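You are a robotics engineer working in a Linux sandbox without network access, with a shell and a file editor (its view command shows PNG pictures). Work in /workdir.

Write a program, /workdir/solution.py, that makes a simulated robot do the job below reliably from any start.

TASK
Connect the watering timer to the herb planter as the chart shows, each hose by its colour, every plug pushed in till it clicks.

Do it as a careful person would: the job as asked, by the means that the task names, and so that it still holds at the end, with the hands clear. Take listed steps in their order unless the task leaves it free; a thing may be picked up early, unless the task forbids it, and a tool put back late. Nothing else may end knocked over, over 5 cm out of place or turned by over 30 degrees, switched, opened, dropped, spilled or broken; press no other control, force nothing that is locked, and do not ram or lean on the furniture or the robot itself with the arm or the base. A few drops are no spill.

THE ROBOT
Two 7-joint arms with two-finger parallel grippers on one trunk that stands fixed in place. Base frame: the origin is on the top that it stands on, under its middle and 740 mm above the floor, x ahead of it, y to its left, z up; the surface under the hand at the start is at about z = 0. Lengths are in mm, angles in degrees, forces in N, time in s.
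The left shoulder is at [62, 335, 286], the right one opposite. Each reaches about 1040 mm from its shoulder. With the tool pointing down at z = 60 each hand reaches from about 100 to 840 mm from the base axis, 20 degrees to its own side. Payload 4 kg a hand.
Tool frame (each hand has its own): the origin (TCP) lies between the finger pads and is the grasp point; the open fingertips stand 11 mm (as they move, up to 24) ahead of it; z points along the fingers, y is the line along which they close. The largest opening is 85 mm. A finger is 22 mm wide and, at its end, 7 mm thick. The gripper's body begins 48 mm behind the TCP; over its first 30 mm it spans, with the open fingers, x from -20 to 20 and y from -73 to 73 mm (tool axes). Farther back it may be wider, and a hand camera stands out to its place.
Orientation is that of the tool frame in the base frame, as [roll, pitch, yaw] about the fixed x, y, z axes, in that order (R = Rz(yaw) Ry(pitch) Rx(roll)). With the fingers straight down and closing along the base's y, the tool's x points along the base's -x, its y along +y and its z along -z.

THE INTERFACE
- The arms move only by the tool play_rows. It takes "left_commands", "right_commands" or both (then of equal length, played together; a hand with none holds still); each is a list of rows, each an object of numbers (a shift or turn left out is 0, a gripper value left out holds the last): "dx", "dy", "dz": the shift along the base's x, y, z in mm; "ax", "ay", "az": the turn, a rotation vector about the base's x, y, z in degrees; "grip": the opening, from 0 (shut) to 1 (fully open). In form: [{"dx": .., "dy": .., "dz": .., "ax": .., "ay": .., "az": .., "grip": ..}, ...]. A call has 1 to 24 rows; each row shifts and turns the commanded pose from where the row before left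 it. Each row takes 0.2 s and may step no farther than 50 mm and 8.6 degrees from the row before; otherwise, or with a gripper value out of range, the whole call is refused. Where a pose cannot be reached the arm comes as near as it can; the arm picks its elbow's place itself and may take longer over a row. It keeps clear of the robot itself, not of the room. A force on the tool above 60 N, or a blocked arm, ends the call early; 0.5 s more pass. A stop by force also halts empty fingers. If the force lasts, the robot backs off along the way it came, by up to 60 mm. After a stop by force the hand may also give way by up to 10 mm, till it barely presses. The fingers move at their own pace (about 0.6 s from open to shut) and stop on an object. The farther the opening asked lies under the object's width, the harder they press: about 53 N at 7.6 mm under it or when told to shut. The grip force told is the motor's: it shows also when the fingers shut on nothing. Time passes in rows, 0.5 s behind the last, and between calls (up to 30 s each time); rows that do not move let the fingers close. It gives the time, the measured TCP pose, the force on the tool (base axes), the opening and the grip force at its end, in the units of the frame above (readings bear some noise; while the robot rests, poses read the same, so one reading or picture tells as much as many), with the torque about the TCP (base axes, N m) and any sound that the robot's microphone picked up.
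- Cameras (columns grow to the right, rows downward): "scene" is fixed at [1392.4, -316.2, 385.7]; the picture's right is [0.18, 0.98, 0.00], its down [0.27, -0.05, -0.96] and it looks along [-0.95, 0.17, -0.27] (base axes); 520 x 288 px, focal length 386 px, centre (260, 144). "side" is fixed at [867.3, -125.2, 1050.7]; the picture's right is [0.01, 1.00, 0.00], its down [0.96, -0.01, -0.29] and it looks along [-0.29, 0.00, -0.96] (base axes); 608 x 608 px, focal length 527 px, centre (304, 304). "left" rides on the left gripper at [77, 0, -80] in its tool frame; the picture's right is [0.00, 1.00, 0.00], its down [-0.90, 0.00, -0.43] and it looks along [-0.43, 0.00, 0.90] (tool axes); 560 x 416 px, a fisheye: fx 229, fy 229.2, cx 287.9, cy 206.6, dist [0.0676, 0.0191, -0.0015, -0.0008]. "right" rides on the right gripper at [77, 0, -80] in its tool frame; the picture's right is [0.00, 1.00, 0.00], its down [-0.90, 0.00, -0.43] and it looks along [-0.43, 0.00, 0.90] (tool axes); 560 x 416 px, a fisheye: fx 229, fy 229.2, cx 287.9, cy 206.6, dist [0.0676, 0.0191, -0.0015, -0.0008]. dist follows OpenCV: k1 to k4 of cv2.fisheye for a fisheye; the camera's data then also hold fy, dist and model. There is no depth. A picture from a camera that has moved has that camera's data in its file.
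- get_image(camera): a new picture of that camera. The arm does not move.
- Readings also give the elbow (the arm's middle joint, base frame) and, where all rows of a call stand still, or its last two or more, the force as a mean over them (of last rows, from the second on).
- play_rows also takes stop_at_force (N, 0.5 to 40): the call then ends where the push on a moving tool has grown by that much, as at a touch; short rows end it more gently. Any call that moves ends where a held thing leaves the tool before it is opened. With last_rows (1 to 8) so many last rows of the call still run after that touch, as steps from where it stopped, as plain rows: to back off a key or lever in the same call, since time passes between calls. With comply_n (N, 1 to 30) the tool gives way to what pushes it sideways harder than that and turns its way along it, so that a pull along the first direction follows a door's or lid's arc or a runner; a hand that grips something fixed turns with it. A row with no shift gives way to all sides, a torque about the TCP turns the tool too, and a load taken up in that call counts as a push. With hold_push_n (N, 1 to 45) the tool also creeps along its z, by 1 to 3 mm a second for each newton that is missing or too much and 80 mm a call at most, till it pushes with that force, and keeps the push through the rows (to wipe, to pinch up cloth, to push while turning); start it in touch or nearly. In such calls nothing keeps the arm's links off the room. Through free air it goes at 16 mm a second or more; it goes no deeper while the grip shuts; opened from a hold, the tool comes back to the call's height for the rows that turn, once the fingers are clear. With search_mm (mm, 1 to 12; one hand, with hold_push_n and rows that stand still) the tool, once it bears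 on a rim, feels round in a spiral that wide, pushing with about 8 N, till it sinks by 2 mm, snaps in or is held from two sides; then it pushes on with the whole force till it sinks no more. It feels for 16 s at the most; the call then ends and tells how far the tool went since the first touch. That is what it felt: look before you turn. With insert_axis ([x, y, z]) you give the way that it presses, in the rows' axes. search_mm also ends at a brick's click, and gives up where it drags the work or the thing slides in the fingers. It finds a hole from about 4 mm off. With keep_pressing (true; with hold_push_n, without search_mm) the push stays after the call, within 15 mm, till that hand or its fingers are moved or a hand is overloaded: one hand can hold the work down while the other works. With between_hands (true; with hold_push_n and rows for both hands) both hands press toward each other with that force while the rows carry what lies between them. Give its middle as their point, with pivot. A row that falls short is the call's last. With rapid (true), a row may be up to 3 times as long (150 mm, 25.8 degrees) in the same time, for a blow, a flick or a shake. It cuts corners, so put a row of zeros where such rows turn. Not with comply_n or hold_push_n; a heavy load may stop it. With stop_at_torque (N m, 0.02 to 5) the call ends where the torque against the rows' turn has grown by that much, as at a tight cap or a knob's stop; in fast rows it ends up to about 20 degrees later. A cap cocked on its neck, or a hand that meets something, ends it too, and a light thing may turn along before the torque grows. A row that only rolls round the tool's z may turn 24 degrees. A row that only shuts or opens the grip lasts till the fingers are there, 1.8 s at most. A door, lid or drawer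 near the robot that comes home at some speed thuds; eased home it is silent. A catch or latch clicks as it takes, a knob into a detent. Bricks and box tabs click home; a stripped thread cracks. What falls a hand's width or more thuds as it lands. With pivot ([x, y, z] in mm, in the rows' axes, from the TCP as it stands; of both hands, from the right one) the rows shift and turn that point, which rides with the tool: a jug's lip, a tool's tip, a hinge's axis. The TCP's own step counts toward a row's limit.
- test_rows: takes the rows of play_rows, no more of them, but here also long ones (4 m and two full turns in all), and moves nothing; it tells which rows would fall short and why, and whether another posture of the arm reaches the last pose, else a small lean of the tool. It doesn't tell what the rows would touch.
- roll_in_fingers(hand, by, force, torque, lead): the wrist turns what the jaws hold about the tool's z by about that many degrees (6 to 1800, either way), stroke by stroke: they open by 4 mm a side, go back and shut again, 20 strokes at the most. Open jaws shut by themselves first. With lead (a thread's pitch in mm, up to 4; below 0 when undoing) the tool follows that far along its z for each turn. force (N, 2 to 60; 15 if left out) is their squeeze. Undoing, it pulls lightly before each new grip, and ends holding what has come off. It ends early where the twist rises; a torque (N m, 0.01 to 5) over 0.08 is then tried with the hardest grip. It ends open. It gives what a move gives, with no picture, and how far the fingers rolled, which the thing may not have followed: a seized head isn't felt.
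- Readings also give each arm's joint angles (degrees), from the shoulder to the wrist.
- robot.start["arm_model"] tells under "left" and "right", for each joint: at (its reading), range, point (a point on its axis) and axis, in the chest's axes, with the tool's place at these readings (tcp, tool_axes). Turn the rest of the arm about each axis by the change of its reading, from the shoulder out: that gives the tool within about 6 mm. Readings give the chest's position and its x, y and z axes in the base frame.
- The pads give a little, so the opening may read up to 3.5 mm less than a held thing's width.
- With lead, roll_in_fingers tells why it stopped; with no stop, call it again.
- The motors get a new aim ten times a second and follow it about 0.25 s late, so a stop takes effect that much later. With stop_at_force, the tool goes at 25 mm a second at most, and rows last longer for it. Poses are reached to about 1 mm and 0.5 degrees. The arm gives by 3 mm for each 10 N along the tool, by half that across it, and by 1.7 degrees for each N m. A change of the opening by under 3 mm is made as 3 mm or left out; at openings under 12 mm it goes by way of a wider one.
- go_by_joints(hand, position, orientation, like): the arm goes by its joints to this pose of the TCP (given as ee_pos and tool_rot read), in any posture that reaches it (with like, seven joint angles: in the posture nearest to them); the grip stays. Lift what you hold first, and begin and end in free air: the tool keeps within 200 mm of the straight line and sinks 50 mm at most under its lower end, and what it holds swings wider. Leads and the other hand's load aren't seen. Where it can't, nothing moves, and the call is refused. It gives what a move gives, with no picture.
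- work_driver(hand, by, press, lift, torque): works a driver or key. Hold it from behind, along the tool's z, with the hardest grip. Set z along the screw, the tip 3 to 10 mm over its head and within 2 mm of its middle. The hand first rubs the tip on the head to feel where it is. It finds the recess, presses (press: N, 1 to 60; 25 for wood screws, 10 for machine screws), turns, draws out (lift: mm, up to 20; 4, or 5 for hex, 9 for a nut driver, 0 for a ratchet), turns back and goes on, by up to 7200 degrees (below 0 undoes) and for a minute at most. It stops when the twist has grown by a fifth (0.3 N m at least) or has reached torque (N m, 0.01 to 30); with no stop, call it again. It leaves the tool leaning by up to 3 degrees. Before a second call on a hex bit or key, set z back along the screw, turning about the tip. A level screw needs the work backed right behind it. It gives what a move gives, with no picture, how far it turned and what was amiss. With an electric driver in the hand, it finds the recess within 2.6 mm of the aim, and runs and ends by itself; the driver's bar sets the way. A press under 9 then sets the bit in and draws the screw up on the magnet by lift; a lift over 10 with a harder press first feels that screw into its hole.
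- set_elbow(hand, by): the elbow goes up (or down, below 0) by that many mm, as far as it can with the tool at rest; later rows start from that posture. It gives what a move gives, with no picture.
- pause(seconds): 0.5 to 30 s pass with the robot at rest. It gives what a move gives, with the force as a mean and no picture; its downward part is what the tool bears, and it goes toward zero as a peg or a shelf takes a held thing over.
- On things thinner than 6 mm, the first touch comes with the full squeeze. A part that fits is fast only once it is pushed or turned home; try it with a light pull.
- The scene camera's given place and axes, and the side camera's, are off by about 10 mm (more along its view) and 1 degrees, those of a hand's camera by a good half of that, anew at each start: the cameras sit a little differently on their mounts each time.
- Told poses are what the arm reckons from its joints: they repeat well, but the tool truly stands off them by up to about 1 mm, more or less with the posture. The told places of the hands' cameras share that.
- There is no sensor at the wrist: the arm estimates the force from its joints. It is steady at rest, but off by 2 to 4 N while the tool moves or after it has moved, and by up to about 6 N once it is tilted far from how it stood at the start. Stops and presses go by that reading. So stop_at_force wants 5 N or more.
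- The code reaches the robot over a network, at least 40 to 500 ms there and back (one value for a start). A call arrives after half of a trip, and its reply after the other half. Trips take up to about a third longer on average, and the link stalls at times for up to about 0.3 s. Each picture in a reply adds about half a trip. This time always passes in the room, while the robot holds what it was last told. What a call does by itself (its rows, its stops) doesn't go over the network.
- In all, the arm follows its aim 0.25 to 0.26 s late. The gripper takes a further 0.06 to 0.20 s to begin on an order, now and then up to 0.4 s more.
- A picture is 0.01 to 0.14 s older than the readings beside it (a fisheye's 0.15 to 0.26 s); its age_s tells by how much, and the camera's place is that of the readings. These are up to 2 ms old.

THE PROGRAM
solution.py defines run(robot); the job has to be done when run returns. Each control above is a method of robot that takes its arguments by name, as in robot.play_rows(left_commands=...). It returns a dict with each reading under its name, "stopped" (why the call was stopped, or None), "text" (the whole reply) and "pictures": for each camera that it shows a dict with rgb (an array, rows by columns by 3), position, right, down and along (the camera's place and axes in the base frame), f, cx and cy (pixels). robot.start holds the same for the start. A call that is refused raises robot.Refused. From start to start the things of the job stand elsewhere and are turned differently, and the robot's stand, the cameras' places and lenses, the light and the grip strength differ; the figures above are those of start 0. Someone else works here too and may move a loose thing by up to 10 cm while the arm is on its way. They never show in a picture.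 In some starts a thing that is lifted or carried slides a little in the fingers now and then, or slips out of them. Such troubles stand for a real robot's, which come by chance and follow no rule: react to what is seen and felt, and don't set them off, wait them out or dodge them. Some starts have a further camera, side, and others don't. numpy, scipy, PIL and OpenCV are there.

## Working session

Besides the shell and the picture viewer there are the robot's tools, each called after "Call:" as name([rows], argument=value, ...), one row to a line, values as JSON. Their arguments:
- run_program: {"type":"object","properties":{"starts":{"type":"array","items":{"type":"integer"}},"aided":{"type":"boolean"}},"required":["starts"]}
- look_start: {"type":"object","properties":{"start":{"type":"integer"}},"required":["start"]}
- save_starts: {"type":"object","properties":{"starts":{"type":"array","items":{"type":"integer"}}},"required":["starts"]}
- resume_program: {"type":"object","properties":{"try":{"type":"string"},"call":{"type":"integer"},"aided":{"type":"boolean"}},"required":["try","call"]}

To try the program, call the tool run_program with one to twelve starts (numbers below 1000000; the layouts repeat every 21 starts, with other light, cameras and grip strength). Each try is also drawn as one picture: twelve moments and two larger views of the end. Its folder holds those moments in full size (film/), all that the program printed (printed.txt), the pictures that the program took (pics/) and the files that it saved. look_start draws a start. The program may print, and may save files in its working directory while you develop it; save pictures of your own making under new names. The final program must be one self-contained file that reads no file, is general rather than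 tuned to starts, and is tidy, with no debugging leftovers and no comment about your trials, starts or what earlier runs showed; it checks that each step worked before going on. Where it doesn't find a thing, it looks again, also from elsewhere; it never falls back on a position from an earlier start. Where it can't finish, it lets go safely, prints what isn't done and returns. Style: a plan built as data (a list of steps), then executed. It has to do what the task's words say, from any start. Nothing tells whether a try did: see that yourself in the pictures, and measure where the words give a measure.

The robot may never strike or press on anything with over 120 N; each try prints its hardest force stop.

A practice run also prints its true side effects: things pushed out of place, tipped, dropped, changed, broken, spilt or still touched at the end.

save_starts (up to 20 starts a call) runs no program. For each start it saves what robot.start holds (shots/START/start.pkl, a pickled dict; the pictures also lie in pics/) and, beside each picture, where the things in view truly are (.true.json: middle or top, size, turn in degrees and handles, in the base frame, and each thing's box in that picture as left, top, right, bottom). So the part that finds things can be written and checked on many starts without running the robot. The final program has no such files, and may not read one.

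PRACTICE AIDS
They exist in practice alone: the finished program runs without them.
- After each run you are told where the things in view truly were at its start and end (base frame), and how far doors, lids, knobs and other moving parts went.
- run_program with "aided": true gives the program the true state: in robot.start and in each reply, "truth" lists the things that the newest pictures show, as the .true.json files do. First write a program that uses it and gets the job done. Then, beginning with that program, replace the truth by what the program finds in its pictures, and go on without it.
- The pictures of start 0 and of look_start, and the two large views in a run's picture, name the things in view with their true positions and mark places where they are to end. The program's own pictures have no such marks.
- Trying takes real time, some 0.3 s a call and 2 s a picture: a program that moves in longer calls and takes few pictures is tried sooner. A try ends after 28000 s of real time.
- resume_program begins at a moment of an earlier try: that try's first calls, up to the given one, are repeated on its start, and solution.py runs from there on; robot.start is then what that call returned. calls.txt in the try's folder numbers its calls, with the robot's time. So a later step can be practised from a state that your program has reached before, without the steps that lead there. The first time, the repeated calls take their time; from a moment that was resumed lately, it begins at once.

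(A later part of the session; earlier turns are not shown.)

```bash
cd /workdir/dev; cat parts/p3* parts/p4* parts/p5*
```

```text
# ---------------------------------------------------------------- the chart

COLOURS = ("red", "blue", "yellow")
# Places on the chart count from the left end of its top bar; a cell is (left, top, width, height).
BAR_LENGTH, BAR_PITCH = 170.0, 50.0
NUMBER_CELL, HERB_CELL = (-56, -34, 54, 56), (172, -34, 134, 56)
# Tool places (across, out, height, turn, tilt) at the timer from which the hand looks for the chart.
CHART_LOOKS = ((0, -70, 345, 0, 22), (70, -100, 345, 30, 22), (-60, -70, 345, -30, 22), (0, -130, 345, 80, 0),
               (0, 0, 345, 0, 25), (150, -120, 345, 0, 22), (0, -130, 345, -80, 0))


def find_bars(view, sheet):
    """The colours of the chart's bars from the top down, and the map from the chart to the sheet."""
    def bars(colour):
        labels = cv2.connectedComponents((view.sample(sheet, view.tint(colour)) > 0.5).astype(np.uint8))[1]
        for label in 1 + np.flatnonzero(np.bincount(labels.ravel())[1:] > 250):
            points = np.argwhere(labels == label)[:, ::-1].astype(float)
            middle = points.mean(axis=0)
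            (width, length), axes = np.linalg.eigh(np.cov(points.T))
            along = axes[:, 1] * np.sign(axes[0, 1])
            if length > 50 * width and along[0] > 0.7:
                yield colour, middle + np.outer(np.percentile((points - middle) @ along, [0.5, 99.5]), along)

    layout = np.array([(x, row * BAR_PITCH) for row in range(3) for x in (0, BAR_LENGTH)])
    best = (2.5, None, None)
    for triple in product(*(list(bars(colour)) for colour in COLOURS)):
        colours, ends = zip(*sorted(triple, key=lambda bar: bar[1][:, 1].mean()))
        ends = np.vstack(ends)
        pitches = np.linalg.norm(ends[4:] - ends[:2], axis=1) / np.linalg.norm(ends[1] - ends[0]) * BAR_LENGTH / 2
        mapping = cv2.findHomography(layout, ends)[0]
        if mapping is not None and np.all(np.abs(pitches / BAR_PITCH - 1) < 0.4):
            miss = np.abs(cv2.perspectiveTransform(layout[None], mapping)[0] - ends).max()
            best = min(best, (miss, colours, mapping), key=lambda fit: fit[0])
    return best[1:]


def match(label, cell):
    """How well the label's ink is found in a cell of the chart, at the size that fits best."""
    best = 0.0
    for scale, stretch in product(np.arange(0.5, 0.85, 0.02), (0.93, 1.0, 1.07)):
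        ink = cv2.resize(label, None, fx=scale, fy=scale * stretch, interpolation=cv2.INTER_AREA)
        if ink.shape[0] <= cell.shape[0] and ink.shape[1] <= cell.shape[1]:
            best = max(best, cv2.matchTemplate(cell, cv2.GaussianBlur(ink, (0, 0), 0.8), cv2.TM_CCOEFF_NORMED).max())
    return best


def sockets_named(ink, mapping, cell, box):
    """For each row of the chart the socket whose label stands in its cell, or None if in doubt."""
    left, top, width, height = cell
    cells = [cv2.warpPerspective(ink, mapping @ np.array([[1, 0, left], [0, 1, top + row * BAR_PITCH], [0, 0, 1]]),
                                 (width, height), flags=cv2.WARP_INVERSE_MAP | cv2.INTER_LINEAR) for row in range(3)]
    scores = np.array([[match(label, cell) for label in box.labels] for cell in cells])
    note(box.name, (scores * 100).astype(int).tolist())
    second, best = sorted(permutations(range(3)), key=lambda order: scores[range(3), order].sum())[-2:]
    sure = scores[range(3), best].min() > 0.72 and scores[range(3), best].sum() > scores[range(3), second].sum() + 0.2
    return best if sure else None


def read_rows(view, timer, planter):
    """The chart's rows in this view, as (colour, timer's socket, planter's socket), or None."""
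    across, up = np.meshgrid(np.arange(-420.0, 421.0), np.arange(280.0, -281.0, -1.0))
    sheet = timer.point(across, -270 - 0.55 * up, 130 + 0.83 * up)
    colours, mapping = find_bars(view, sheet)
    if colours is None:
        return None
    ink = -view.sample(sheet).mean(axis=-1)
    numbers, herbs = sockets_named(ink, mapping, NUMBER_CELL, timer), sockets_named(ink, mapping, HERB_CELL, planter)
    return list(zip(colours, numbers, herbs)) if numbers and herbs else None


def read_chart(arm, timer, planter):
    for across, out, height, swing, tilt in CHART_LOOKS:
        frame = tool_frame(yaw_of(-timer.outward) + swing, tilt)
        rows = read_rows(arm.look_from(timer.point(across, out, height), frame, FULL_GAP), timer, planter)
        if rows:
            return rows
    raise Trouble("the chart could not be read")


# ---------------------------------------------------------------- plugs

PLUG_RADIUS, HOSE_RADIUS = 8.0, 2.8
# How far the middle of a plug's body is from its pin's tip, and from the face when it is seated.
PIN_TIP, SEATED = 30.0, 15.5
# The round parts of a plug as rings: (place along the axis from the body's middle, radius).
BODY_RINGS = ((-15.0, 6.3), (-11.0, 8.3), (15.0, 8.3))
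PIN_RINGS = ((15.0, 3.0), (28.5, 3.0), (PIN_TIP, 2.3))
SLEEVE_RINGS = ((-23.0, 3.3), (-15.0, 4.5))
HOSE_RINGS = ((-34.0, HOSE_RADIUS), (-23.0, HOSE_RADIUS))
HEADINGS = np.arange(0.0, 360.0, 6.0)
# A plug's measure is trusted if its misfit lies under this.
FITS = 0.25


@dataclass
class Plug:
    """The middle of a plug's body, and where its pin points; pitch is upward."""
    colour: str
    centre: np.ndarray
    yaw: float
    pitch: float = 0.0
    misfit: float = 0.0

    @property
    def axis(self):
        return heading(self.yaw) * np.cos(np.radians(self.pitch)) + UP * np.sin(np.radians(self.pitch))

    @property
    def tip(self):
        return self.centre + PIN_TIP * self.axis

    def rings(self, rings):
        side, angles = heading(self.yaw + 90), np.linspace(0, 2 * np.pi, 16, endpoint=False)
        circle = np.outer(np.cos(angles), side) + np.outer(np.sin(angles), np.cross(self.axis, side))
        return np.vstack([self.centre + along * self.axis + radius * circle for along, radius in rings])

    def distance(self, points):
        """How far the points are from the axis between the sleeve and the pin's tip."""
        along = np.clip((points - self.centre) @ self.axis, -23.0, PIN_TIP)
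        return np.linalg.norm(points - self.centre - along[..., None] * self.axis, axis=-1)


def mean_around(view, image, centre, alongs, offsets):
    """The image's mean over a level pattern of points round centre, for each of the HEADINGS."""
    along, offset = np.array(list(product(alongs, offsets))).T[..., None]
    ahead = np.array([heading(yaw) for yaw in HEADINGS])[:, None]
    return view.sample(centre + along * ahead + offset * np.cross(UP, ahead), image).mean(axis=1)


def hidden(view, point, boxes):
    line = np.linspace(point, view.place, 60)
    return any(box.distance(line).min() < 0 for box in boxes)


def spot_plugs(view, colour, boxes):
    """Plugs of this colour as if they lay on the table, the clearest first."""
    pitch = 1.5
    x, y = np.meshgrid(np.arange(-390, 391, pitch), np.arange(-390, 391, pitch))
    level = np.stack([x + view.place[0], y + view.place[1], np.full_like(x, PLUG_RADIUS)], -1)
    tint, brass, dark = view.tint(colour), view.tint("yellow"), ramp(view.hsv[..., 2], 0.55, 0.25)
    thick = cv2.GaussianBlur(view.sample(level, tint), (0, 0), 5.5 / pitch)
    peaks = (thick == cv2.dilate(thick, np.ones((17, 17)))) & (thick > 0.55)
    found = []
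    for centre in level[peaks][np.argsort(-thick[peaks])[:25]]:
        if hidden(view, centre, boxes):
            continue
        body, beside, beyond, sleeve, pin = (mean_around(view, image, centre, alongs, offsets) for image, alongs, offsets in (
            (tint, (-11, -5, 0, 5, 11), (-5, 0, 5)), (tint, (-10, 0, 10), (-15, 15)), (tint, (-24, 24), (-7, 7)),
            (dark, (-18, -20, -22), (-1, 1)), (brass, (20, 23, 26), (0,))))
        scores = body - np.maximum(beside, beyond) + 0.2 * (sleeve + pin)
        if scores.max() > 0.65:
            found.append(Plug(colour, centre, HEADINGS[scores.argmax()], misfit=1.0 - scores.max()))
    return sorted(found, key=lambda plug: plug.misfit)


def spot_hose(views, colour, box):
    """Places where the hose of this colour lies flat and straight on the table, with its heading there."""
    across, out = np.meshgrid(np.arange(-480, 481, 1.5), np.arange(-60, TABLE_EDGE + 5, 1.5))
    level = box.point(across, out, np.full_like(out, HOSE_RADIUS))
    seen = cv2.GaussianBlur(np.min([view.sample(level, view.tint(colour)) for view in views], axis=0), (0, 0), 1.3)
    for place in level[(seen == cv2.dilate(seen, np.ones((5, 5)))) & (seen > 0.4)]:
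        scores = np.min([mean_around(view, view.tint(colour), place, range(-12, 13, 4), (0,))
                         - mean_around(view, view.tint(colour), place, (-8, 0, 8), (-7, 7)) for view in views], axis=0)
        if scores.max() > 0.6:
            weights = np.maximum(scores - 0.7 * scores.max(), 0)
            yield place, np.degrees(np.angle(weights @ np.exp(2j * np.radians(HEADINGS)))) / 2


def cover(pixels, outline, spread, blur):
    """How much of each pixel lies inside the convex outline of the points."""
    corners = outline[cv2.convexHull(outline.astype(np.float32), returnPoints=False).ravel()]
    edges = np.roll(corners, -1, axis=0) - corners
    normals = np.c_[edges[:, 1], -edges[:, 0]] / (np.linalg.norm(edges, axis=1, keepdims=True) + 1e-9)
    outside = (pixels @ normals.T - (corners * normals).sum(axis=1)).max(axis=1)
    return 0.5 - 0.5 * np.tanh((outside - spread) / blur)


class Silhouette:
    """The pixels round a plug in one view, to be compared with its model."""

    def __init__(self, view, plug, margin):
        outline = view.project(plug.rings(SLEEVE_RINGS + BODY_RINGS + PIN_RINGS))
        scale = view.focal[0] / np.linalg.norm(plug.centre - view.place)
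        size = np.array(view.rgb.shape[1::-1])
        low = np.clip(outline.min(axis=0) - margin * scale, 0, size - 2).astype(int)
        high = np.clip(outline.max(axis=0) + margin * scale, low + 2, size).astype(int)
        rows, columns = np.mgrid[low[1]:high[1], low[0]:high[0]].reshape(2, -1)
        tints = {colour: view.tint(colour)[rows, columns] for colour in COLOURS}
        self.view, self.pixels = view, np.c_[columns, rows].astype(float)
        self.free = 1 - np.max([tints[colour] for colour in ("red", "blue") if colour != plug.colour], axis=0)
        value = view.hsv[rows, columns, 2]
        inside = tints[plug.colour] > 0.9
        bright = np.median(value[inside]) if inside.any() else 1.0
        self.dark = ramp(value, 0.6 * bright, 0.3 * bright)
        self.body, self.brass = tints[plug.colour] * ramp(value, 0.3 * bright, 0.6 * bright), tints["yellow"]

    def misses(self, plug, spread, blur):
        parts = ((BODY_RINGS, spread, blur), (PIN_RINGS, 0.0, blur), (SLEEVE_RINGS, 0.0, blur), (HOSE_RINGS, 0.0, 1.5))
        body, pin, sleeve, hose = (cover(self.pixels, self.view.project(plug.rings(rings)), grow, soft)
                                   for rings, grow, soft in parts)
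        along = (self.view.place - plug.centre) @ plug.axis
        from_behind, from_ahead = ramp(along, -10.0, -20.0), ramp(along, 10.0, 20.0)
        pin, sleeve = pin * (1 - body * (1 - from_ahead)), sleeve * (1 - body * (1 - from_behind))
        sleeve = sleeve * (1 - hose * from_behind)
        body = np.maximum(body * (1 - pin), hose) * (1 - sleeve)
        if plug.colour == "yellow":
            tinted = [body + 0.8 * pin - np.maximum(self.body, self.brass * (1 - self.dark * (1 - pin)))]
        else:
            tinted = [body - self.body, 0.4 * (0.8 * pin - self.brass)]
        return (np.array(tinted + [0.6 * (sleeve - self.dark)]) * self.free).ravel()

    def misfit(self, plug):
        """The share of the body's outline that is left empty, or is overrun by its tint."""
        outline = self.view.project(plug.rings(BODY_RINGS))
        inside = cover(self.pixels, outline, -1.0, 0.3)
        rim = cover(self.pixels, outline, 3.5, 0.3) - cover(self.pixels, outline, 1.5, 0.3)
        empty = (inside * (1 - np.maximum.reduce([self.body, self.brass, self.dark])) * self.free).sum() / (inside.sum() + 1e-6)
        return empty + 0.5 * (rim * self.body).sum() / (rim.sum() + 1e-6) + (inside.sum() < 20)


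def fit_plug(views, guess):
    """The plug's pose from its outlines in these views; either end of the guess may be the pin."""
    def plug_at(values):
        return Plug(guess.colour, values[:3].copy(), wrap(values[3]), values[4])

    def fit(values, shapes, blur):
        def misses(trial):
            priors = [(trial[2] - PLUG_RADIUS) / 10.0, trial[4] / 25.0, 3.0 * trial[5]]
            return np.concatenate([shape.misses(plug_at(trial), trial[5], blur) for shape in shapes] + [priors])
        return least_squares(misses, values, x_scale=[1, 1, 1, 3, 3, 0.3], max_nfev=25, ftol=1e-4)

    shapes = [Silhouette(view, guess, 18.0) for view in views]
    starts = ((guess.yaw, guess.pitch), (guess.yaw + 180, -guess.pitch), (guess.yaw, -45), (guess.yaw + 180, -45))
    values = min((fit(np.r_[guess.centre, yaw, pitch, 0.0], shapes, 1.5) for yaw, pitch in starts),
                 key=lambda result: result.cost).x
    shapes = [Silhouette(view, plug_at(values), 4.0) for view in views]
    plug = plug_at(fit(values, shapes, 0.7).x)
    plug.misfit = max(shape.misfit(plug) for shape in shapes)
    return plug


def plug_in(view, colour, mouth, outward):
    """The plug that this view shows in a socket, however deep, or None."""
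    plugs = [Plug(colour, mouth + out * outward, yaw_of(-outward)) for out in np.arange(SEATED - 4, PIN_TIP, 0.5)]
    shape = Silhouette(view, plugs[len(plugs) // 2], 12.0)
    plug = min(plugs, key=lambda plug: np.square(shape.misses(plug, 0.0, 0.7)).sum())
    plug.misfit = shape.misfit(plug)
    return plug if plug.misfit < 0.3 else None


# ---------------------------------------------------------------- ways to take hold

FINGERTIP = 23.5
# Heights for the fingertips: just over the table, and just over a hose that lies on it.
OVER_TABLE, OVER_HOSE = 1.2, 6.8
# Rings round a plug and the start of its hose, within which its tint is its own.
OWN_ROOM = ((-62.0, 10.0), (15.0, 10.0), (32.0, 5.0))
# The gripper with the wrist, and the camera, as stacks of rectangles (x from, x to, half of y, z).
HAND_SHAPES = (((-11, 11, 22, 23), (-11, 11, 22, -12), (-14, 14, 46, -28), (-18, 18, 57, -50), (-20, 20, 66, -66),
                (-20, 20, 66, -82), (-20, 20, 46, -95), (-20, 20, 46, -170)),
               ((-40, 40, 18, -95), (-44, 44, 20, -170)),
               ((60, 98, 24, -72), (60, 98, 24, -130)))
HAND_BULK = np.array([point for stack in HAND_SHAPES for lower, upper in zip(stack, stack[1:])
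                      for left, right, half, z in np.linspace(lower, upper, 4)
                      for share in np.linspace(0, 1, 6)
                      for point in ((left, half * (2 * share - 1), z), (right, half * (2 * share - 1), z),
                                    (left + share * (right - left), half, z), (left + share * (right - left), -half, z))])


@dataclass
class Hold:
    """How a plug sits between the pads: its middle and its axis in the tool's axes."""
    centre: np.ndarray
    axis: np.ndarray

    @classmethod
    def of(cls, plug, position, frame):
        centre, axis = (plug.centre - position) @ frame * [1, 0, 1], plug.axis @ frame
        return cls(centre, unit(axis * ([0, 1, 0] if abs(axis[1]) > 0.7 else [1, 0, 1])))

    @property
    def slant(self):
        """The tool's tilt when the plug is level."""
        return np.degrees(np.arcsin(self.axis[2]))

    def point(self, along):
        return self.centre + along * self.axis

    @property
    def tip(self):
        return self.point(PIN_TIP)

    @property
    def firm(self):
        """Whether the pads have enough of the body's sides to push it, and leave its front free."""
        return self.axis[0] < 0 and -10.0 < self.centre[0] < 1.5 and self.centre[2] < FINGERTIP - 0.3


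@dataclass
class Grasp:
    """A pose of the open fingers round a plug; they come to it from the side called away."""
    plug: Plug
    position: np.ndarray
    frame: np.ndarray
    gap: float
    away: np.ndarray
    cost: float
    shut: float = 0.0

    @property
    def hold(self):
        return Hold.of(self.plug, self.position, self.frame)

    def is_like(self, other):
        return (np.linalg.norm(self.position - other.position) < 8
                and np.linalg.norm(turn_between(self.frame, other.frame)) < 12)

    def finger_room(self):
        """Points that the fingers pass on their way down, and as they shut."""
        side = np.arange(1.0, self.gap / 2 + 8.5, 2.0)
        tips = np.array(list(product(np.linspace(-11, 11, 7), np.r_[side, -side], [FINGERTIP])))
        return np.vstack([self.position + tips @ self.frame.T + up * self.away for up in (1.5, 6, 13, 22, 32)])


def clearance(position, frame, obstacles, gap=28.0):
    """How far the hand stays from the obstacles."""
    spread = np.sign(HAND_BULK[:, 1]) * (HAND_BULK[:, 2] > -55) * (gap - 28.0) / 2
    bulk = position + (HAND_BULK + np.outer(spread, [0, 1, 0])) @ frame.T
    return min(obstacle.distance(bulk).min() for obstacle in obstacles)


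def crowding(points, plug, views, doubt=np.min):
    """How many of the points lie in another hose or plug: they look tinted from every side, or in doubt from any."""
    points, tinted = points[plug.distance(points) > 10.5], []
    if not len(points) or not views:
        return 0
    for view in views:
        own = cover(view.project(points), view.project(plug.rings(OWN_ROOM)), 0.0, 0.5)
        tinted.append(sum(view.sample(points[None], view.tint(colour))[0] * (1 - own * (colour == plug.colour))
                          for colour in COLOURS))
    return int((doubt(tinted, axis=0) > 0.5).sum())


def side_grasps(plug, box):
    """Ways to take the plug by its sides."""
    for tilt, roll in product((15, 20, 11, 30, 0, 40), (0, 8, -8)):
        frame, away = tool_frame(plug.yaw, tilt, roll), turn(heading(plug.yaw) * roll) @ UP
        for gap, along, lowest in product((28, 22), (-3, 1, -8, 7), (OVER_TABLE, OVER_HOSE)):
            tip = plug.centre + along * plug.axis + 5.0 * frame[:, 2]
            corner = tip[2] - 11.0 * abs(frame[2, 0]) - (gap / 2 + 7.0) * abs(frame[2, 1])
            lift = max(lowest - corner, 0.0) / away[2] * (box.local(tip)[1] < TABLE_EDGE + 18)
            if lift < 4.3:
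                cost = abs(tilt - plug.pitch - 15) / 15 + abs(roll) / 8 + abs(along + 3) / 5 + (28 - gap) / 10 + lift / 4
                yield Grasp(plug, tip + lift * away - FINGERTIP * frame[:, 2], frame, gap, away, cost)


def end_grasps(plug):
    """Ways to pinch the plug's body by its ends, resting on the pin and the sleeve; they need no room beside it."""
    for swing, tilt, offset in product((90, -90), (15, 25, 38, -15, -25, -38), (0, 4, -4, 7.5, -7.5)):
        frame = tool_frame(plug.yaw + swing, tilt, -np.sign(swing) * plug.pitch)
        tip = plug.centre + frame @ [offset, 0.0, -1.5]
        if abs(plug.pitch) < 20 and tip[2] - 11.0 * abs(frame[2, 0]) > OVER_TABLE:
            cost = 2 + abs(tilt - 10) / 20 + abs(offset) / 6
            yield Grasp(plug, tip - FINGERTIP * frame[:, 2], frame, 44, UP, cost, shut=27.5)


def hose_grasps(colour, spots, end):
    """Ways to pinch the hose, the nearer to its end the better; each counts a plug just ahead as held."""
    for (place, yaw), tilt in product(spots, (10, 25)):
        yaw += 180 * (heading(yaw) @ (end - place) < 0)
        frame, distance = tool_frame(yaw, tilt), np.linalg.norm(end - place)
        tip = np.r_[place[:2], OVER_TABLE + 11.0 * abs(frame[2, 0])]
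        plug = Plug(colour, np.r_[place[:2], PLUG_RADIUS] + 36 * heading(yaw), yaw)
        if distance > 34:
            yield Grasp(plug, tip - FINGERTIP * frame[:, 2], frame, 22, UP, distance / 40 + tilt / 20)


def slide_seen(view, colour, hold):
    """How far ahead of its place between the pads the held plug's front edge is seen, or None."""
    x, y = np.meshgrid(np.arange(-70.0, 50.0, 0.2), np.arange(-6.0, 6.1, 1.0))
    tint = view.sample(view.tcp + np.stack([x, y, np.full_like(x, hold.centre[2])], -1) @ view.tool.T, view.tint(colour))
    wide = np.flatnonzero((tint > 0.5).mean(axis=0) > 0.8)
    if len(wide) < 10:
        return None
    camera = (view.place - view.tcp) @ view.tool
    sight = hold.point(15) + PLUG_RADIUS * np.cross([0, -1, 0], hold.axis) - camera
    return camera[0] + sight[0] * (hold.centre[2] - camera[2]) / sight[2] - x[0, wide[0]]
```

```bash
cd /workdir/dev; cat parts/p6*
```

```text
# ---------------------------------------------------------------- the steps

SAFE_HEIGHT, CARRY_HEIGHT = 150.0, 92.0
ROUNDS, TRIES = 3, 5


@dataclass
class Step:
    """One end of a hose into one socket."""
    colour: str
    box: Box
    socket: int
    arm: Arm
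    done: bool = False
    pushed: bool = False
    half_in: Plug = None
    missed: list = field(default_factory=list)
    trouble: str = "it was not tried"

    @property
    def mouth(self):
        return self.box.socket(self.socket)

    @property
    def bulk(self):
        """The room that the plug takes once it is in."""
        return Box("plug", 0.0, (20, 48, 54), self.mouth + 48 * self.box.outward, self.box.outward)

    def pose(self, hold, out, up=0.0):
        """The tool's pose with the held plug's tip this far out from the socket and above it."""
        frame = tool_frame(yaw_of(-self.box.outward), hold.slant)
        return self.mouth + out * self.box.outward + up * UP - frame @ hold.tip, frame

    def __str__(self):
        return f"the {self.colour} hose into the {('left', 'middle', 'right')[self.socket]} socket of the {self.box.name}"


def crossing(sights):
    """The point nearest to the rays from each view through its point."""
    across = [np.eye(3) - np.outer(*[unit(point - view.place)] * 2) for view, point in sights]
    return np.linalg.solve(sum(across), sum(part @ view.place for part, (view, _) in zip(across, sights)))


def settled(plug):
    """The plug, put exactly flat on the table if it was measured to lie about so."""
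    if abs(plug.centre[2] - PLUG_RADIUS) < 3.0 and abs(plug.pitch) < 6:
        return Plug(plug.colour, np.r_[plug.centre[:2], PLUG_RADIUS], plug.yaw, 0.0, plug.misfit)
    return plug


class Push:
    """Pushes a held plug into its socket; the arm is soft, so it is steered by the readings."""

    def __init__(self, step, hold):
        self.arm, self.mouth, self.outward, self.across = step.arm, step.mouth, step.box.outward, step.box.across
        self.hold, self.frame = hold, step.pose(hold, 0)[1]
        self.aim, self.rest = self.mouth, self.arm.force

    @property
    def miss(self):
        """How deep the pin is in the socket, and the way from the pin to the aim across it."""
        miss = self.aim - self.arm.position - self.arm.frame @ self.hold.tip
        return miss @ self.outward, miss - (miss @ self.outward) * self.outward

    @property
    def load(self):
        """The force against the push, and the force across it."""
        force = self.arm.force - self.rest
        return force @ self.outward, force - (force @ self.outward) * self.outward

    def nudge(self, shift, lean=0.0, rock=None):
        """Shift the pin and set the tool square again; then rock it to and fro about the pin."""
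        def rows(shift, rotation):
            shift = shift - np.cross(np.radians(rotation), self.arm.frame @ self.hold.point(20))
            return self.arm.rows(shift / 2, rotation / 2) * 2

        motion = rows(shift, turn_between(self.arm.frame, self.frame) + lean * self.across)
        for share in () if rock is None else (1, -1, -1, 1):
            motion += rows(np.zeros(3), share * rock)
        self.arm.play(motion)

    def unload(self):
        for _ in range(6):
            push, sideways = self.load
            if np.hypot(push, np.linalg.norm(sideways)) < 5:
                break
            self.nudge(0.5 * push * self.outward + 0.12 * sideways, -0.06 * push)

    def enter(self, aim):
        """Try to get the pin into the hole at this aim."""
        self.aim = aim
        for _ in range(4):
            depth, aside = self.miss
            if abs(depth + 3) < 1.5 and np.linalg.norm(aside) < 0.4:
                break
            self.nudge(aside + (depth + 3) * self.outward)
        self.rest = self.arm.force
        for _ in range(10):
            depth, aside = self.miss
            self.note()
            if depth > 3:
                return True
            if self.load[0] > 12:
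                break
            self.nudge(0.7 * aside - 3 * self.outward)
        self.unload()
        return False

    def press(self):
        """Push ever harder, with no force across the pin, and rock it so that it can't jam."""
        for count in range(26):
            push, sideways = self.load
            self.note()
            if self.arm.clicked or self.miss[0] > 20:
                break
            rock = (2.5 * self.across, 1.5 * UP)[count % 3 == 2] if push > 11 else None
            ahead = 2.5 if push < 37 else 0.0
            self.nudge(0.12 * sideways - ahead * self.outward, 0.11 * ahead, rock)
        self.unload()

    def note(self):
        (depth, aside), (push, sideways), skew, across = self.miss, self.load, turn_between(self.arm.frame, self.frame), self.across
        note("push", "d %.1f u %.1f z %.1f | pitch %.1f yaw %.1f roll %.1f | Fn %.1f Fu %.1f Fz %.1f" % (
            depth, aside @ across, aside[2], skew @ across, skew[2], skew @ self.outward, push, sideways @ across, sideways[2]))

    def home(self):
        """Whether the plug clicked."""
        self.arm.clicked = False
        if any(self.enter(self.mouth + right * self.across + up * UP)
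               for right, up in ((0, -0.4), (0, -2.7), (0, 2.2), (2.2, 0), (-2.2, 0))):
            try:
                self.press()
            except Trouble:
                pass
        return self.arm.clicked


class Job:
    def __init__(self, robot):
        self.left, self.right = Arm(robot, "left"), Arm(robot, "right")
        self.timer, self.planter = Box("timer", 60.0, (198, 100, 100)), Box("planter", 110.0, (362, 130, 190))
        self.boxes, self.plan = [self.timer, self.planter], []
        self.setbacks = (Trouble, robot.Refused)

    def along(self, box):
        """The way along the face that leads away from the other box."""
        other = self.planter if box is self.timer else self.timer
        return -np.sign(box.local(other.middle)[0]) * box.across

    # ------------------------------------------------------------ free moves

    def rise(self, arm):
        if arm.position[2] < SAFE_HEIGHT - 5:
            arm.move(np.r_[arm.position[:2], SAFE_HEIGHT], step=30)

    def park(self, arm):
        if np.linalg.norm(arm.position - arm.rest) > 10:
            self.rise(arm)
            arm.move(arm.rest, tool_frame(-135, 10))

    def make_way_for(self, arm):
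        self.park(self.left if arm is self.right else self.right)
        self.rise(arm)

    def let_go(self, step):
        arm = step.arm
        if arm.position[2] < SAFE_HEIGHT - 5:
            arm.set_gap(44 if arm.gap > 26 else 28)
            arm.move(arm.position + 30 * UP + 5 * step.box.outward, step=12)
        self.rise(arm)

    # ------------------------------------------------------------ finding

    def look_along(self, step, aside, out, height=230.0, tilt=10.0):
        along = self.along(step.box)
        return step.arm.look_from(step.box.point(0, out, height) + aside * along, tool_frame(yaw_of(along), tilt), gap=28)

    def loose_plugs(self, step, view):
        """The free plugs in this view that may be the end meant for the step's box."""
        seats = [other.mouth + SEATED * other.box.outward for other in self.plan
                 if other.done and other.colour == step.colour]
        return [plug for plug in spot_plugs(view, step.colour, self.boxes)
                if -70 < step.box.local(plug.centre)[1] < 420
                and (seats or (plug.centre - step.box.middle) @ self.along(step.box) > -260)
                and all(np.linalg.norm(np.cross(seat - view.place, unit(plug.centre - view.place))) > 22 for seat in seats)]

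    def find_plug(self, step):
        """Look along the table for the step's plug and measure it from two sides; None if it isn't seen."""
        found = []
        for place in ((90, 120), (-70, 130), (60, 250), (220, 90), (-120, 260), (-230, 130)):
            view = self.look_along(step, *place)
            for rough in self.loose_plugs(step, view)[:2]:
                aside, out = (rough.centre - step.box.middle) @ self.along(step.box), step.box.local(rough.centre)[1]
                views = [self.look_along(step, aside - 10, side, SAFE_HEIGHT) for side in (max(out, 20) + 70, max(out - 60, 35))]
                sights = [(view, rough.centre)]
                for near in views:
                    again = [plug.centre for plug in spot_plugs(near, step.colour, self.boxes)
                             if np.linalg.norm(plug.centre - rough.centre) < 45]
                    sights += [(near, centre) for centre in again[:1]]
                if len(sights) == 3:
                    rough.centre = crossing(sights)
                found.append((settled(fit_plug(views, rough)), views))
                note("fit", found[-1][0], step.box.local(found[-1][0].centre))
                if found[-1][0].misfit < FITS:
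                    return found[-1]
            if len(found) > 2:
                break
        return min(found, key=lambda entry: entry[0].misfit, default=(None, None))

    def check_seat(self, step):
        """Look whether the step's plug sits in its socket, all the way in."""
        self.make_way_for(step.arm)
        aside, outward = (step.mouth - step.box.middle) @ self.along(step.box), step.box.outward
        for shift, out in ((-10, 75), (50, 60), (20, 130)):
            TAG[0] = "seat"
            plug = plug_in(self.look_along(step, aside + shift, out, SAFE_HEIGHT), step.colour, step.mouth, outward)
            TAG[0] = ""
            note("seat", plug and (plug.centre - step.mouth) @ outward - SEATED, plug and plug.misfit)
            step.done = plug is not None and (plug.centre - step.mouth) @ outward < SEATED + 2.6
            step.half_in = None if step.done else plug or step.half_in
            if step.done:
                return
        step.pushed = step.half_in is not None

    # ------------------------------------------------------------ taking and laying down

    def suits_socket(self, step, hold):
        """Whether a plug that is held like this can be pushed in."""
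        return (hold.firm and 5 < hold.slant < 33 and clearance(*step.pose(hold, -15), self.boxes, 17) > 1
                and all(step.arm.reaches(*step.pose(hold, *place)) for place in ((30, 28), (10, 0), (-15, 0))))

    def best_grasp(self, step, grasps, views, doubt=np.min):
        """The best grasp in reach that is clear of the boxes and the other hoses, or None."""
        best, obstacles = None, self.boxes + [other.bulk for other in self.plan if other.done]
        for grasp in sorted(grasps, key=lambda grasp: grasp.cost):
            if best and grasp.cost >= best.cost:
                break
            if (all(step.arm.reaches(grasp.position + up * grasp.away, grasp.frame) for up in (0, 60))
                    and clearance(grasp.position, grasp.frame, obstacles, grasp.gap) > 3
                    and not any(map(grasp.is_like, step.missed))):
                crowd = crowding(grasp.finger_room(), grasp.plug, views, doubt)
                grasp.cost += crowd / 2 + 5 * (not self.suits_socket(step, grasp.hold))
                if crowd < 4 and (not best or grasp.cost < best.cost):
                    best = grasp
        return best

    def plug_grasp(self, step, plug, views):
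        if plug and plug.misfit < FITS:
            return self.best_grasp(step, [*side_grasps(plug, step.box), *end_grasps(plug)], views)
        return None

    def hover(self, step, grasp):
        """Come down to just over a grasp, well clear of the faces."""
        arm, close = step.arm, clearance(grasp.position, grasp.frame, self.boxes, grasp.gap) < 15
        place = arm.nearest(grasp.position + 45 * grasp.away + 12 * close * step.box.outward, grasp.frame)
        if np.linalg.norm(place - arm.position) > 25 or np.linalg.norm(turn_between(arm.frame, grasp.frame)) > 20:
            self.rise(arm)
            arm.move(arm.nearest(np.r_[place[:2], SAFE_HEIGHT], grasp.frame), grasp.frame, gap=grasp.gap)
        arm.move(place, grasp.frame, step=20, gap=grasp.gap)

    def take(self, step, grasp):
        """Grip the plug and return how it sits in the fingers."""
        arm = step.arm
        note("grasp", grasp)
        self.hover(step, grasp)
        step.missed.append(grasp)
        arm.move(grasp.position + 24 * grasp.away, grasp.frame, step=8)
        arm.move(grasp.position, grasp.frame, step=6, stop_at_force=10)
        if np.linalg.norm(arm.position - grasp.position) > 3.0:
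            raise Trouble("a finger came down on something beside its plug")
        arm.set_gap(grasp.shut)
        note("gap", arm.gap, arm.position - grasp.position, arm.force)
        if arm.gap < grasp.shut + 2.0:
            raise Trouble("the fingers shut on nothing")
        step.missed.pop()
        return Hold.of(grasp.plug, arm.position, arm.frame)

    def lift(self, step):
        """Lift what is held and bring it away from the face, where the hand is free to turn."""
        arm = step.arm
        slack = -10 * self.along(step.box) + 4 * step.box.outward
        arm.move(np.r_[arm.position[:2], max(CARRY_HEIGHT, arm.position[2] + 15)] + slack, step=15)
        across, out, height = step.box.local(arm.position)
        if out < 60:
            arm.move(step.box.point(across, 70, height), step=20)

    def place_cost(self, step, place, yaw, plug, views):
        """How ill a place on the table suits the plug: near a face, the edge or a hose, or out of reach."""
        frame = tool_frame(yaw, 15)
        room = np.array([place + along * heading(yaw) + aside * heading(yaw + 90) + 3 * UP
                         for along, aside in product(range(-20, 21, 8), range(-24, 25, 3))])
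        return (abs(step.box.local(place)[1] - 120) / 60 + min(crowding(room, plug, views), 24) / 6
                + 4 * (not step.arm.reaches(place + 26 * UP - 15 * frame[:, 0], frame)))

    def lay_down(self, step, hold, plug, views, backs=(0, 35, 70, 110)):
        """Lay the held plug on a free part of the table, drawn back by one of these lengths."""
        arm, box, along = step.arm, step.box, self.along(step.box)
        yaw = yaw_of(along) + np.clip(wrap(plug.yaw - yaw_of(along)), -40, 40)
        frame = tool_frame(yaw - 90 * hold.axis[1], np.clip(hold.slant, 0, 35))
        places = [(box.point(box.local(plug.centre)[0], out, 0) - back * along, back / 70)
                  for out, back in product(range(85, 180, 15), backs)]
        place = min(places, key=lambda entry: entry[1] + self.place_cost(step, entry[0], yaw, plug, views))[0]
        note("LAY", box.local(place), yaw)
        heights = np.array([hold.tip, hold.centre, [11, 0, FINGERTIP], [-11, 0, FINGERTIP]]) @ frame[2]
        position = place - (frame @ hold.centre) * [1, 1, 0] + (2.0 - min(heights - [0, PLUG_RADIUS, 0, 0])) * UP
        if arm.position[2] < CARRY_HEIGHT - 5:
            self.lift(step)
        arm.move(arm.nearest(np.r_[position[:2], CARRY_HEIGHT], frame), frame, step=25)
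        arm.move(arm.nearest(position + 22 * UP, frame), frame, step=15)
        arm.move(arm.nearest(position, frame), frame, step=5, stop_at_force=7)

    def tow(self, step, plug):
        """Draw a plug that can't be taken, or isn't seen, to a better place by its hose."""
        box, along = step.box, self.along(step.box)
        aside = (plug.centre - box.middle) @ along if plug else 120.0
        for start in (aside, aside - 190):
            views = [self.look_along(step, start - back, out, tilt=0) for back, out in ((20, 50), (20, 190), (140, 120))]
            spots = list(spot_hose(views, step.colour, box))
            ends = [place + 60 * box.outward for place, _ in spots if box.local(place)[1] > TABLE_EDGE - 15]
            ends = [plug.centre] if plug else ends or [place + 60 * along for place, _ in spots]
            grasp = spots and self.best_grasp(step, hose_grasps(step.colour, spots, max(ends, key=along.dot)), views, np.max)
            note("TOW", len(spots), grasp and box.local(grasp.position))
            if grasp:
                return self.lay_down(step, self.take(step, grasp), grasp.plug, views, backs=(90, 125))
        raise Trouble("neither its plug nor its hose could be taken")

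    # ------------------------------------------------------------ plugging in

    def insert(self, step, hold):
        """Carry the gripped plug to its socket, see that it has not slid, and push it in."""
        arm = step.arm
        if not (14.0 < arm.gap < 18.5 and self.suits_socket(step, hold)):
            raise Trouble("its plug could only be taken in a grip that does not suit the socket")
        self.lift(step)
        arm.move(*step.pose(hold, 30, 28), step=25)
        arm.move(*step.pose(hold, 10), step=12)
        TAG[0] = "front"
        slide = slide_seen(arm.look(), step.colour, hold)
        TAG[0] = ""
        note("hold", hold, slide, arm.gap, held_truth(arm))
        if slide is None or abs(slide) > 8:
            raise Trouble("its plug slid in the fingers")
        step.pushed = True
        if not Push(step, hold).home():
            arm.move(*step.pose(hold, 15), step=4)
            raise Trouble("its plug did not click")

    def push_on(self, step):
        """Push a plug the rest of the way into its socket."""
        grasp = self.best_grasp(step, side_grasps(step.half_in, step.box), [])
        if not grasp:
            raise Trouble("its plug sticks half way in")
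        Push(step, self.take(step, grasp)).press()

    def connect(self, step):
        """One try at a step; a plug that can't go in yet is left where the next try finds it better."""
        plug, views = self.find_plug(step)
        grasp = self.plug_grasp(step, plug, views)
        if grasp:
            self.hover(step, grasp)
            views = views + [step.arm.look()]
            plug = settled(fit_plug(views, plug))
            note("refit", plug)
            if plug.misfit > FITS:
                step.missed.append(grasp)
                raise Trouble("its plug is no longer where it was seen")
            grasp = self.plug_grasp(step, plug, views)
        if not grasp:
            self.rise(step.arm)
            self.tow(step, plug)
            raise Trouble("its plug lay where it could not be taken")
        hold = self.take(step, grasp)
        try:
            self.insert(step, hold)
        except self.setbacks:
            if step.arm.gap > 2.0:
                self.lay_down(step, hold, plug, views)
            raise

    def work_on(self, step):
        for _ in range(TRIES):
            if step.done:
                return
            try:
                self.make_way_for(step.arm)
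                step.trouble = "its plug is not all the way in"
                (self.push_on if step.half_in else self.connect)(step)
            except self.setbacks as trouble:
                step.trouble = str(trouble)
                note("TROUBLE", trouble)
            self.let_go(step)
            if step.pushed:
                self.check_seat(step)

    # ------------------------------------------------------------ the plan

    def in_order(self, steps):
        """One box's steps, from the side that faces the other box, but so that no hose comes to cover a loose plug."""
        box, along = steps[0].box, self.along(steps[0].box)
        self.make_way_for(steps[0].arm)
        view = self.look_along(steps[0], 0, 130)
        plugs = {step.colour: self.loose_plugs(step, view)[:1] for step in steps}

        def harm(first, later):
            cover = 0.0
            for plug in plugs[later.colour]:
                bend = max(box.local(plug.centre)[1] - 50, 0) ** 2 / 200
                cover = ramp(abs((plug.centre - first.mouth) @ along + bend), 60, 25)
            return cover + 0.15 * ((first.mouth - later.mouth) @ along > 0)

        return list(min(permutations(steps), key=lambda order: sum(harm(*pair) for pair in combinations(order, 2))))

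    def make_plan(self):
        """Find the boxes and read the chart: first all plugs go into the timer, then into the planter."""
        for arm in (self.left, self.right):
            arm.take_posture(tool_frame(-135, 10))
        TAG[0] = "box"
        for arm, box in ((self.left, self.planter), (self.right, self.timer)):
            self.make_way_for(arm)
            survey_box(arm, box)
            note(box.middle, yaw_of(box.outward), arm.mount)
        TAG[0] = "chart"
        rows = read_chart(self.right, self.timer, self.planter)
        TAG[0] = ""
        at_timer = [Step(colour, self.timer, number, self.right) for colour, number, _ in rows]
        at_planter = [Step(colour, self.planter, herb, self.left) for colour, _, herb in rows]
        self.plan = self.in_order(at_timer) + sorted(at_planter, key=lambda step: step.mouth @ self.along(step.box))

    def carry_out(self):
        """Work through the plan, look over all plugs at the end, and go back to what is not done."""
        for rounds_left in reversed(range(ROUNDS)):
            for index, step in enumerate(self.plan):
                if not rounds_left or all(other.done for other in self.plan[:index] if other.colour == step.colour):
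                    note("STEP", step)
                    self.work_on(step)
            for step in reversed(self.plan):
                if step.done:
                    step.trouble = "its plug came out again"
                    self.check_seat(step)
            if all(step.done for step in self.plan):
                return
```

```bash
cd /workdir/dev; cat sum.py n.sh t18.py; OMP_NUM_THREADS=1 python sum.py 022 2>&1 | cut -c1-220 | head -60; ls /workdir; ls /workdir/tries 2>/dev/null | tail -15
```

```text
"""sum.py RUNPREFIX: push statistics"""
import sys,glob,re
for d in sorted(glob.glob(f'/workdir/runs/{sys.argv[1]}_*')):
    N=open(d+'/notes.txt').read(); out=[]
    for blk in N.split('] hold ')[1:]:
        slide=re.match(r'.*?\]\) (\S+) (\S+)',blk).groups()
        P=re.findall(r'push d (\S+) .*Fn (\S+)',blk.split('STEP')[0]); ent=sum(1 for a,b in P if b=='0.0' and float(a)<-1)
        out.append('%s/%s:%d,%.0fN%s'%(slide[0][:4],slide[1][:4],ent,max([float(b) for a,b in P] or [0]),'' if 'snap' in blk.split('STEP')[0] else '!'))
    print(d.split('_')[-1],*out,'| seat',max([float(x) for x in re.findall(r'seat (-?[\d.]+)',N)] or [9]),N.count('seat None'))
#!/bin/sh
# n.sh RUN FROM TO
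grep -v -E "\] push |heard|as much as was asked" /workdir/runs/$1/notes.txt | awk -v a=$2 -v b=$3 '{n=$1; gsub(/[^0-9]/,"",n); if (n+0>=a && n+0<=b) print}' | cut -c1-135
from off import *
import sys
run=sys.argv[1]; nos=[int(x) for x in sys.argv[2:]]
V=views(run,lambda e:e['no'] in nos)
mont([label(bgr(v.rgb),v.no) for v in V],min(4,len(V)),'a.png')
start42 -0.1/16.0:1,22N -0.2/16.0:1,25N -1.0/16.6:1,27N -0.1/16.3:1,24N -0.9/17.3:1,18N 0.13/16.3:1,27N | seat 1.5 0
start43 0.53/16.4:1,23N -0.1/16.0:1,23N 0.09/16.0:1,19N 0.23/16.4:1,22N -0.8/16.0:1,18N -1.3/16.4:1,15N | seat 1.0 0
start46 1.60/16.1:1,27N 0.64/16.1:1,22N 0.71/16.1:1,19N -0.1/16.4:1,18N 0.84/16.1:1,25N 0.79/16.4:1,24N | seat 1.5 0
start47 -0.1/16.1:1,17N -0.0/16.5:1,32N -1.4/16.1:1,25N 0.21/16.1:1,26N -0.6/16.1:1,15N 0.39/17.2:1,25N | seat 1.0 0
start48 0.28/16.0:1,21N -0.2/16.0:1,24N -0.7/16.0:1,19N -0.4/16.4:1,19N -1.0/16.0:1,23N 0.39/17.2:1,28N | seat 1.0 0
start50 0.31/16.0:1,30N -0.2/16.0:1,25N -2.0/16.0:1,22N -0.8/16.4:1,27N -0.9/16.0:1,28N -0.1/17.2:1,25N | seat 1.0 0
start51 0.13/16.0:1,20N 1.98/16.0:1,26N 0.64/16.0:1,21N -0.0/16.4:1,24N -0.2/16.4:1,18N -0.4/17.2:1,27N | seat 0.5 0
start53 1.03/16.8:1,27N 0.44/16.0:1,28N -0.7/16.3:1,26N 0.38/16.8:1,16N -0.7/16.0:1,22N 0.47/17.3:1,26N | seat 1.0 0
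start55 0.15/16.3:1,21N -0.0/16.3:1,19N -1.0/16.0:1,20N -1.1/16.3:1,29N -1.6/16.8:1,20N 0.02/17.3:1,14N | seat 0.5 0
start65 0.46/16.0:1,26N -0.5/16.0:1,20N 0.37/16.0:1,27N 0.23/16.0:1,20N -0.1/16.3:1,22N -0.2/16.0:1,26N | seat 1.5 0
start66 0.27/16.1:1,18N 0.12/16.1:1,20N -0.5/16.8:1,29N -0.4/17.2:1,22N 1.11/16.3:1,26N 0.35/17.2:1,30N | seat 1.5 0
start75 -0.9/16.0:1,17N 0.09/16.0:2,18N -1.0/16.0:1,22N -0.4/16.4:1,20N -1.1/16.4:1,17N -0.1/16.8:1,26N | seat 1.0 0
__pycache__
dev
pics
runs
shots
solution.py
start0
```

```bash
cd /workdir/dev; for s in 42 43 46 47 48 50 51 53 55 65 66 75; do echo "== $s"; grep -E "TROUBLE|TOW|STOPPED" ../runs/022_start$s/notes.txt | grep -v "as much as was asked" | cut -c1-130; done; echo; ./n.sh 022_start48 45 90; ls ../runs/022_start48
```

```text
== 42
[259] TROUBLE its plug is no longer where it was seen
== 43
== 46
[65] TROUBLE its plug could only be taken in a grip that does not suit the socket
== 47
[147] TROUBLE its plug could only be taken in a grip that does not suit the socket
== 48
   [63] STOPPED stopped in row 4 (right hand): the held thing left the tool; the commanded pose is now the measured one
[63] TROUBLE the right arm was stopped in row 4 (right hand): the held thing left the tool; the commanded pose is now the measured
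== 50
[112] TROUBLE its plug could only be taken in a grip that does not suit the socket
[214] TROUBLE its plug could only be taken in a grip that does not suit the socket
[278] TROUBLE its plug could only be taken in a grip that does not suit the socket
== 51
[69] TROUBLE its plug could only be taken in a grip that does not suit the socket
[205] TROUBLE its plug could only be taken in a grip that does not suit the socket
== 53
[232] TROUBLE its plug could only be taken in a grip that does not suit the socket
== 55
== 65
[109] TROUBLE its plug could only be taken in a grip that does not suit the socket
[207] TROUBLE its plug could only be taken in a grip that does not suit the socket
== 66
[139] TROUBLE its plug could only be taken in a grip that does not suit the socket
[203] TROUBLE its plug could only be taken in a grip that does not suit the socket
[265] TROUBLE its plug could only be taken in a grip that does not suit the socket
== 75
[70] TROUBLE its plug could only be taken in a grip that does not suit the socket
[196] TROUBLE a finger came down on something beside its plug
[256] TROUBLE its plug could only be taken in a grip that does not suit the socket

[46] STEP the yellow hose into the right socket of the timer
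[52] fit yellow [ 606.3 -431.9    8. ] y-48.7 p0.0 m0.05 [-124.1   43.2    8. ]
[55] refit yellow [ 606.8 -432.6    8. ] y-48.6 p0.0 m0.04
[55] grasp swing -90 tilt 15 roll 0 gap 44 hold [ 0.  0. 25.] cost 7.2
[60] gap 31.20 [0.5 0.2 1.6] [1.5 2.4 0. ]
[60] LAY [-125.  115.    0.] -48.60
   [63] STOPPED stopped in row 4 (right hand): the held thing left the tool; the commanded pose is now the measured one
[63] TROUBLE the right arm was stopped in row 4 (right hand): the held thing left the tool; the commanded pose is now the measured one
[71] fit yellow [ 661.5 -381.4    8. ] y-38.6 p0.0 m0.05 [-127.3  117.9    8. ]
[74] refit yellow [ 661.4 -381.4    8. ] y-38.8 p0.0 m0.05
[74] grasp swing 0 tilt 15 roll 0 gap 28 hold [-2.7  0.  20.1] cost 0.2
[79] gap 16.00 [0.4 0.5 0.3] [-0.   0.9 -0.4]
[82] hold ([-2.5 -0.  20.4] s15.2 mid[-9.7 22.3]) 0.28 16.00 ('true', array([-10. ,   0.3,  22.4]), 90, 135.0)
calls.pkl
calls.txt
film
film.png
log.pkl
notes.txt
pics
printed.txt
solution.py
```

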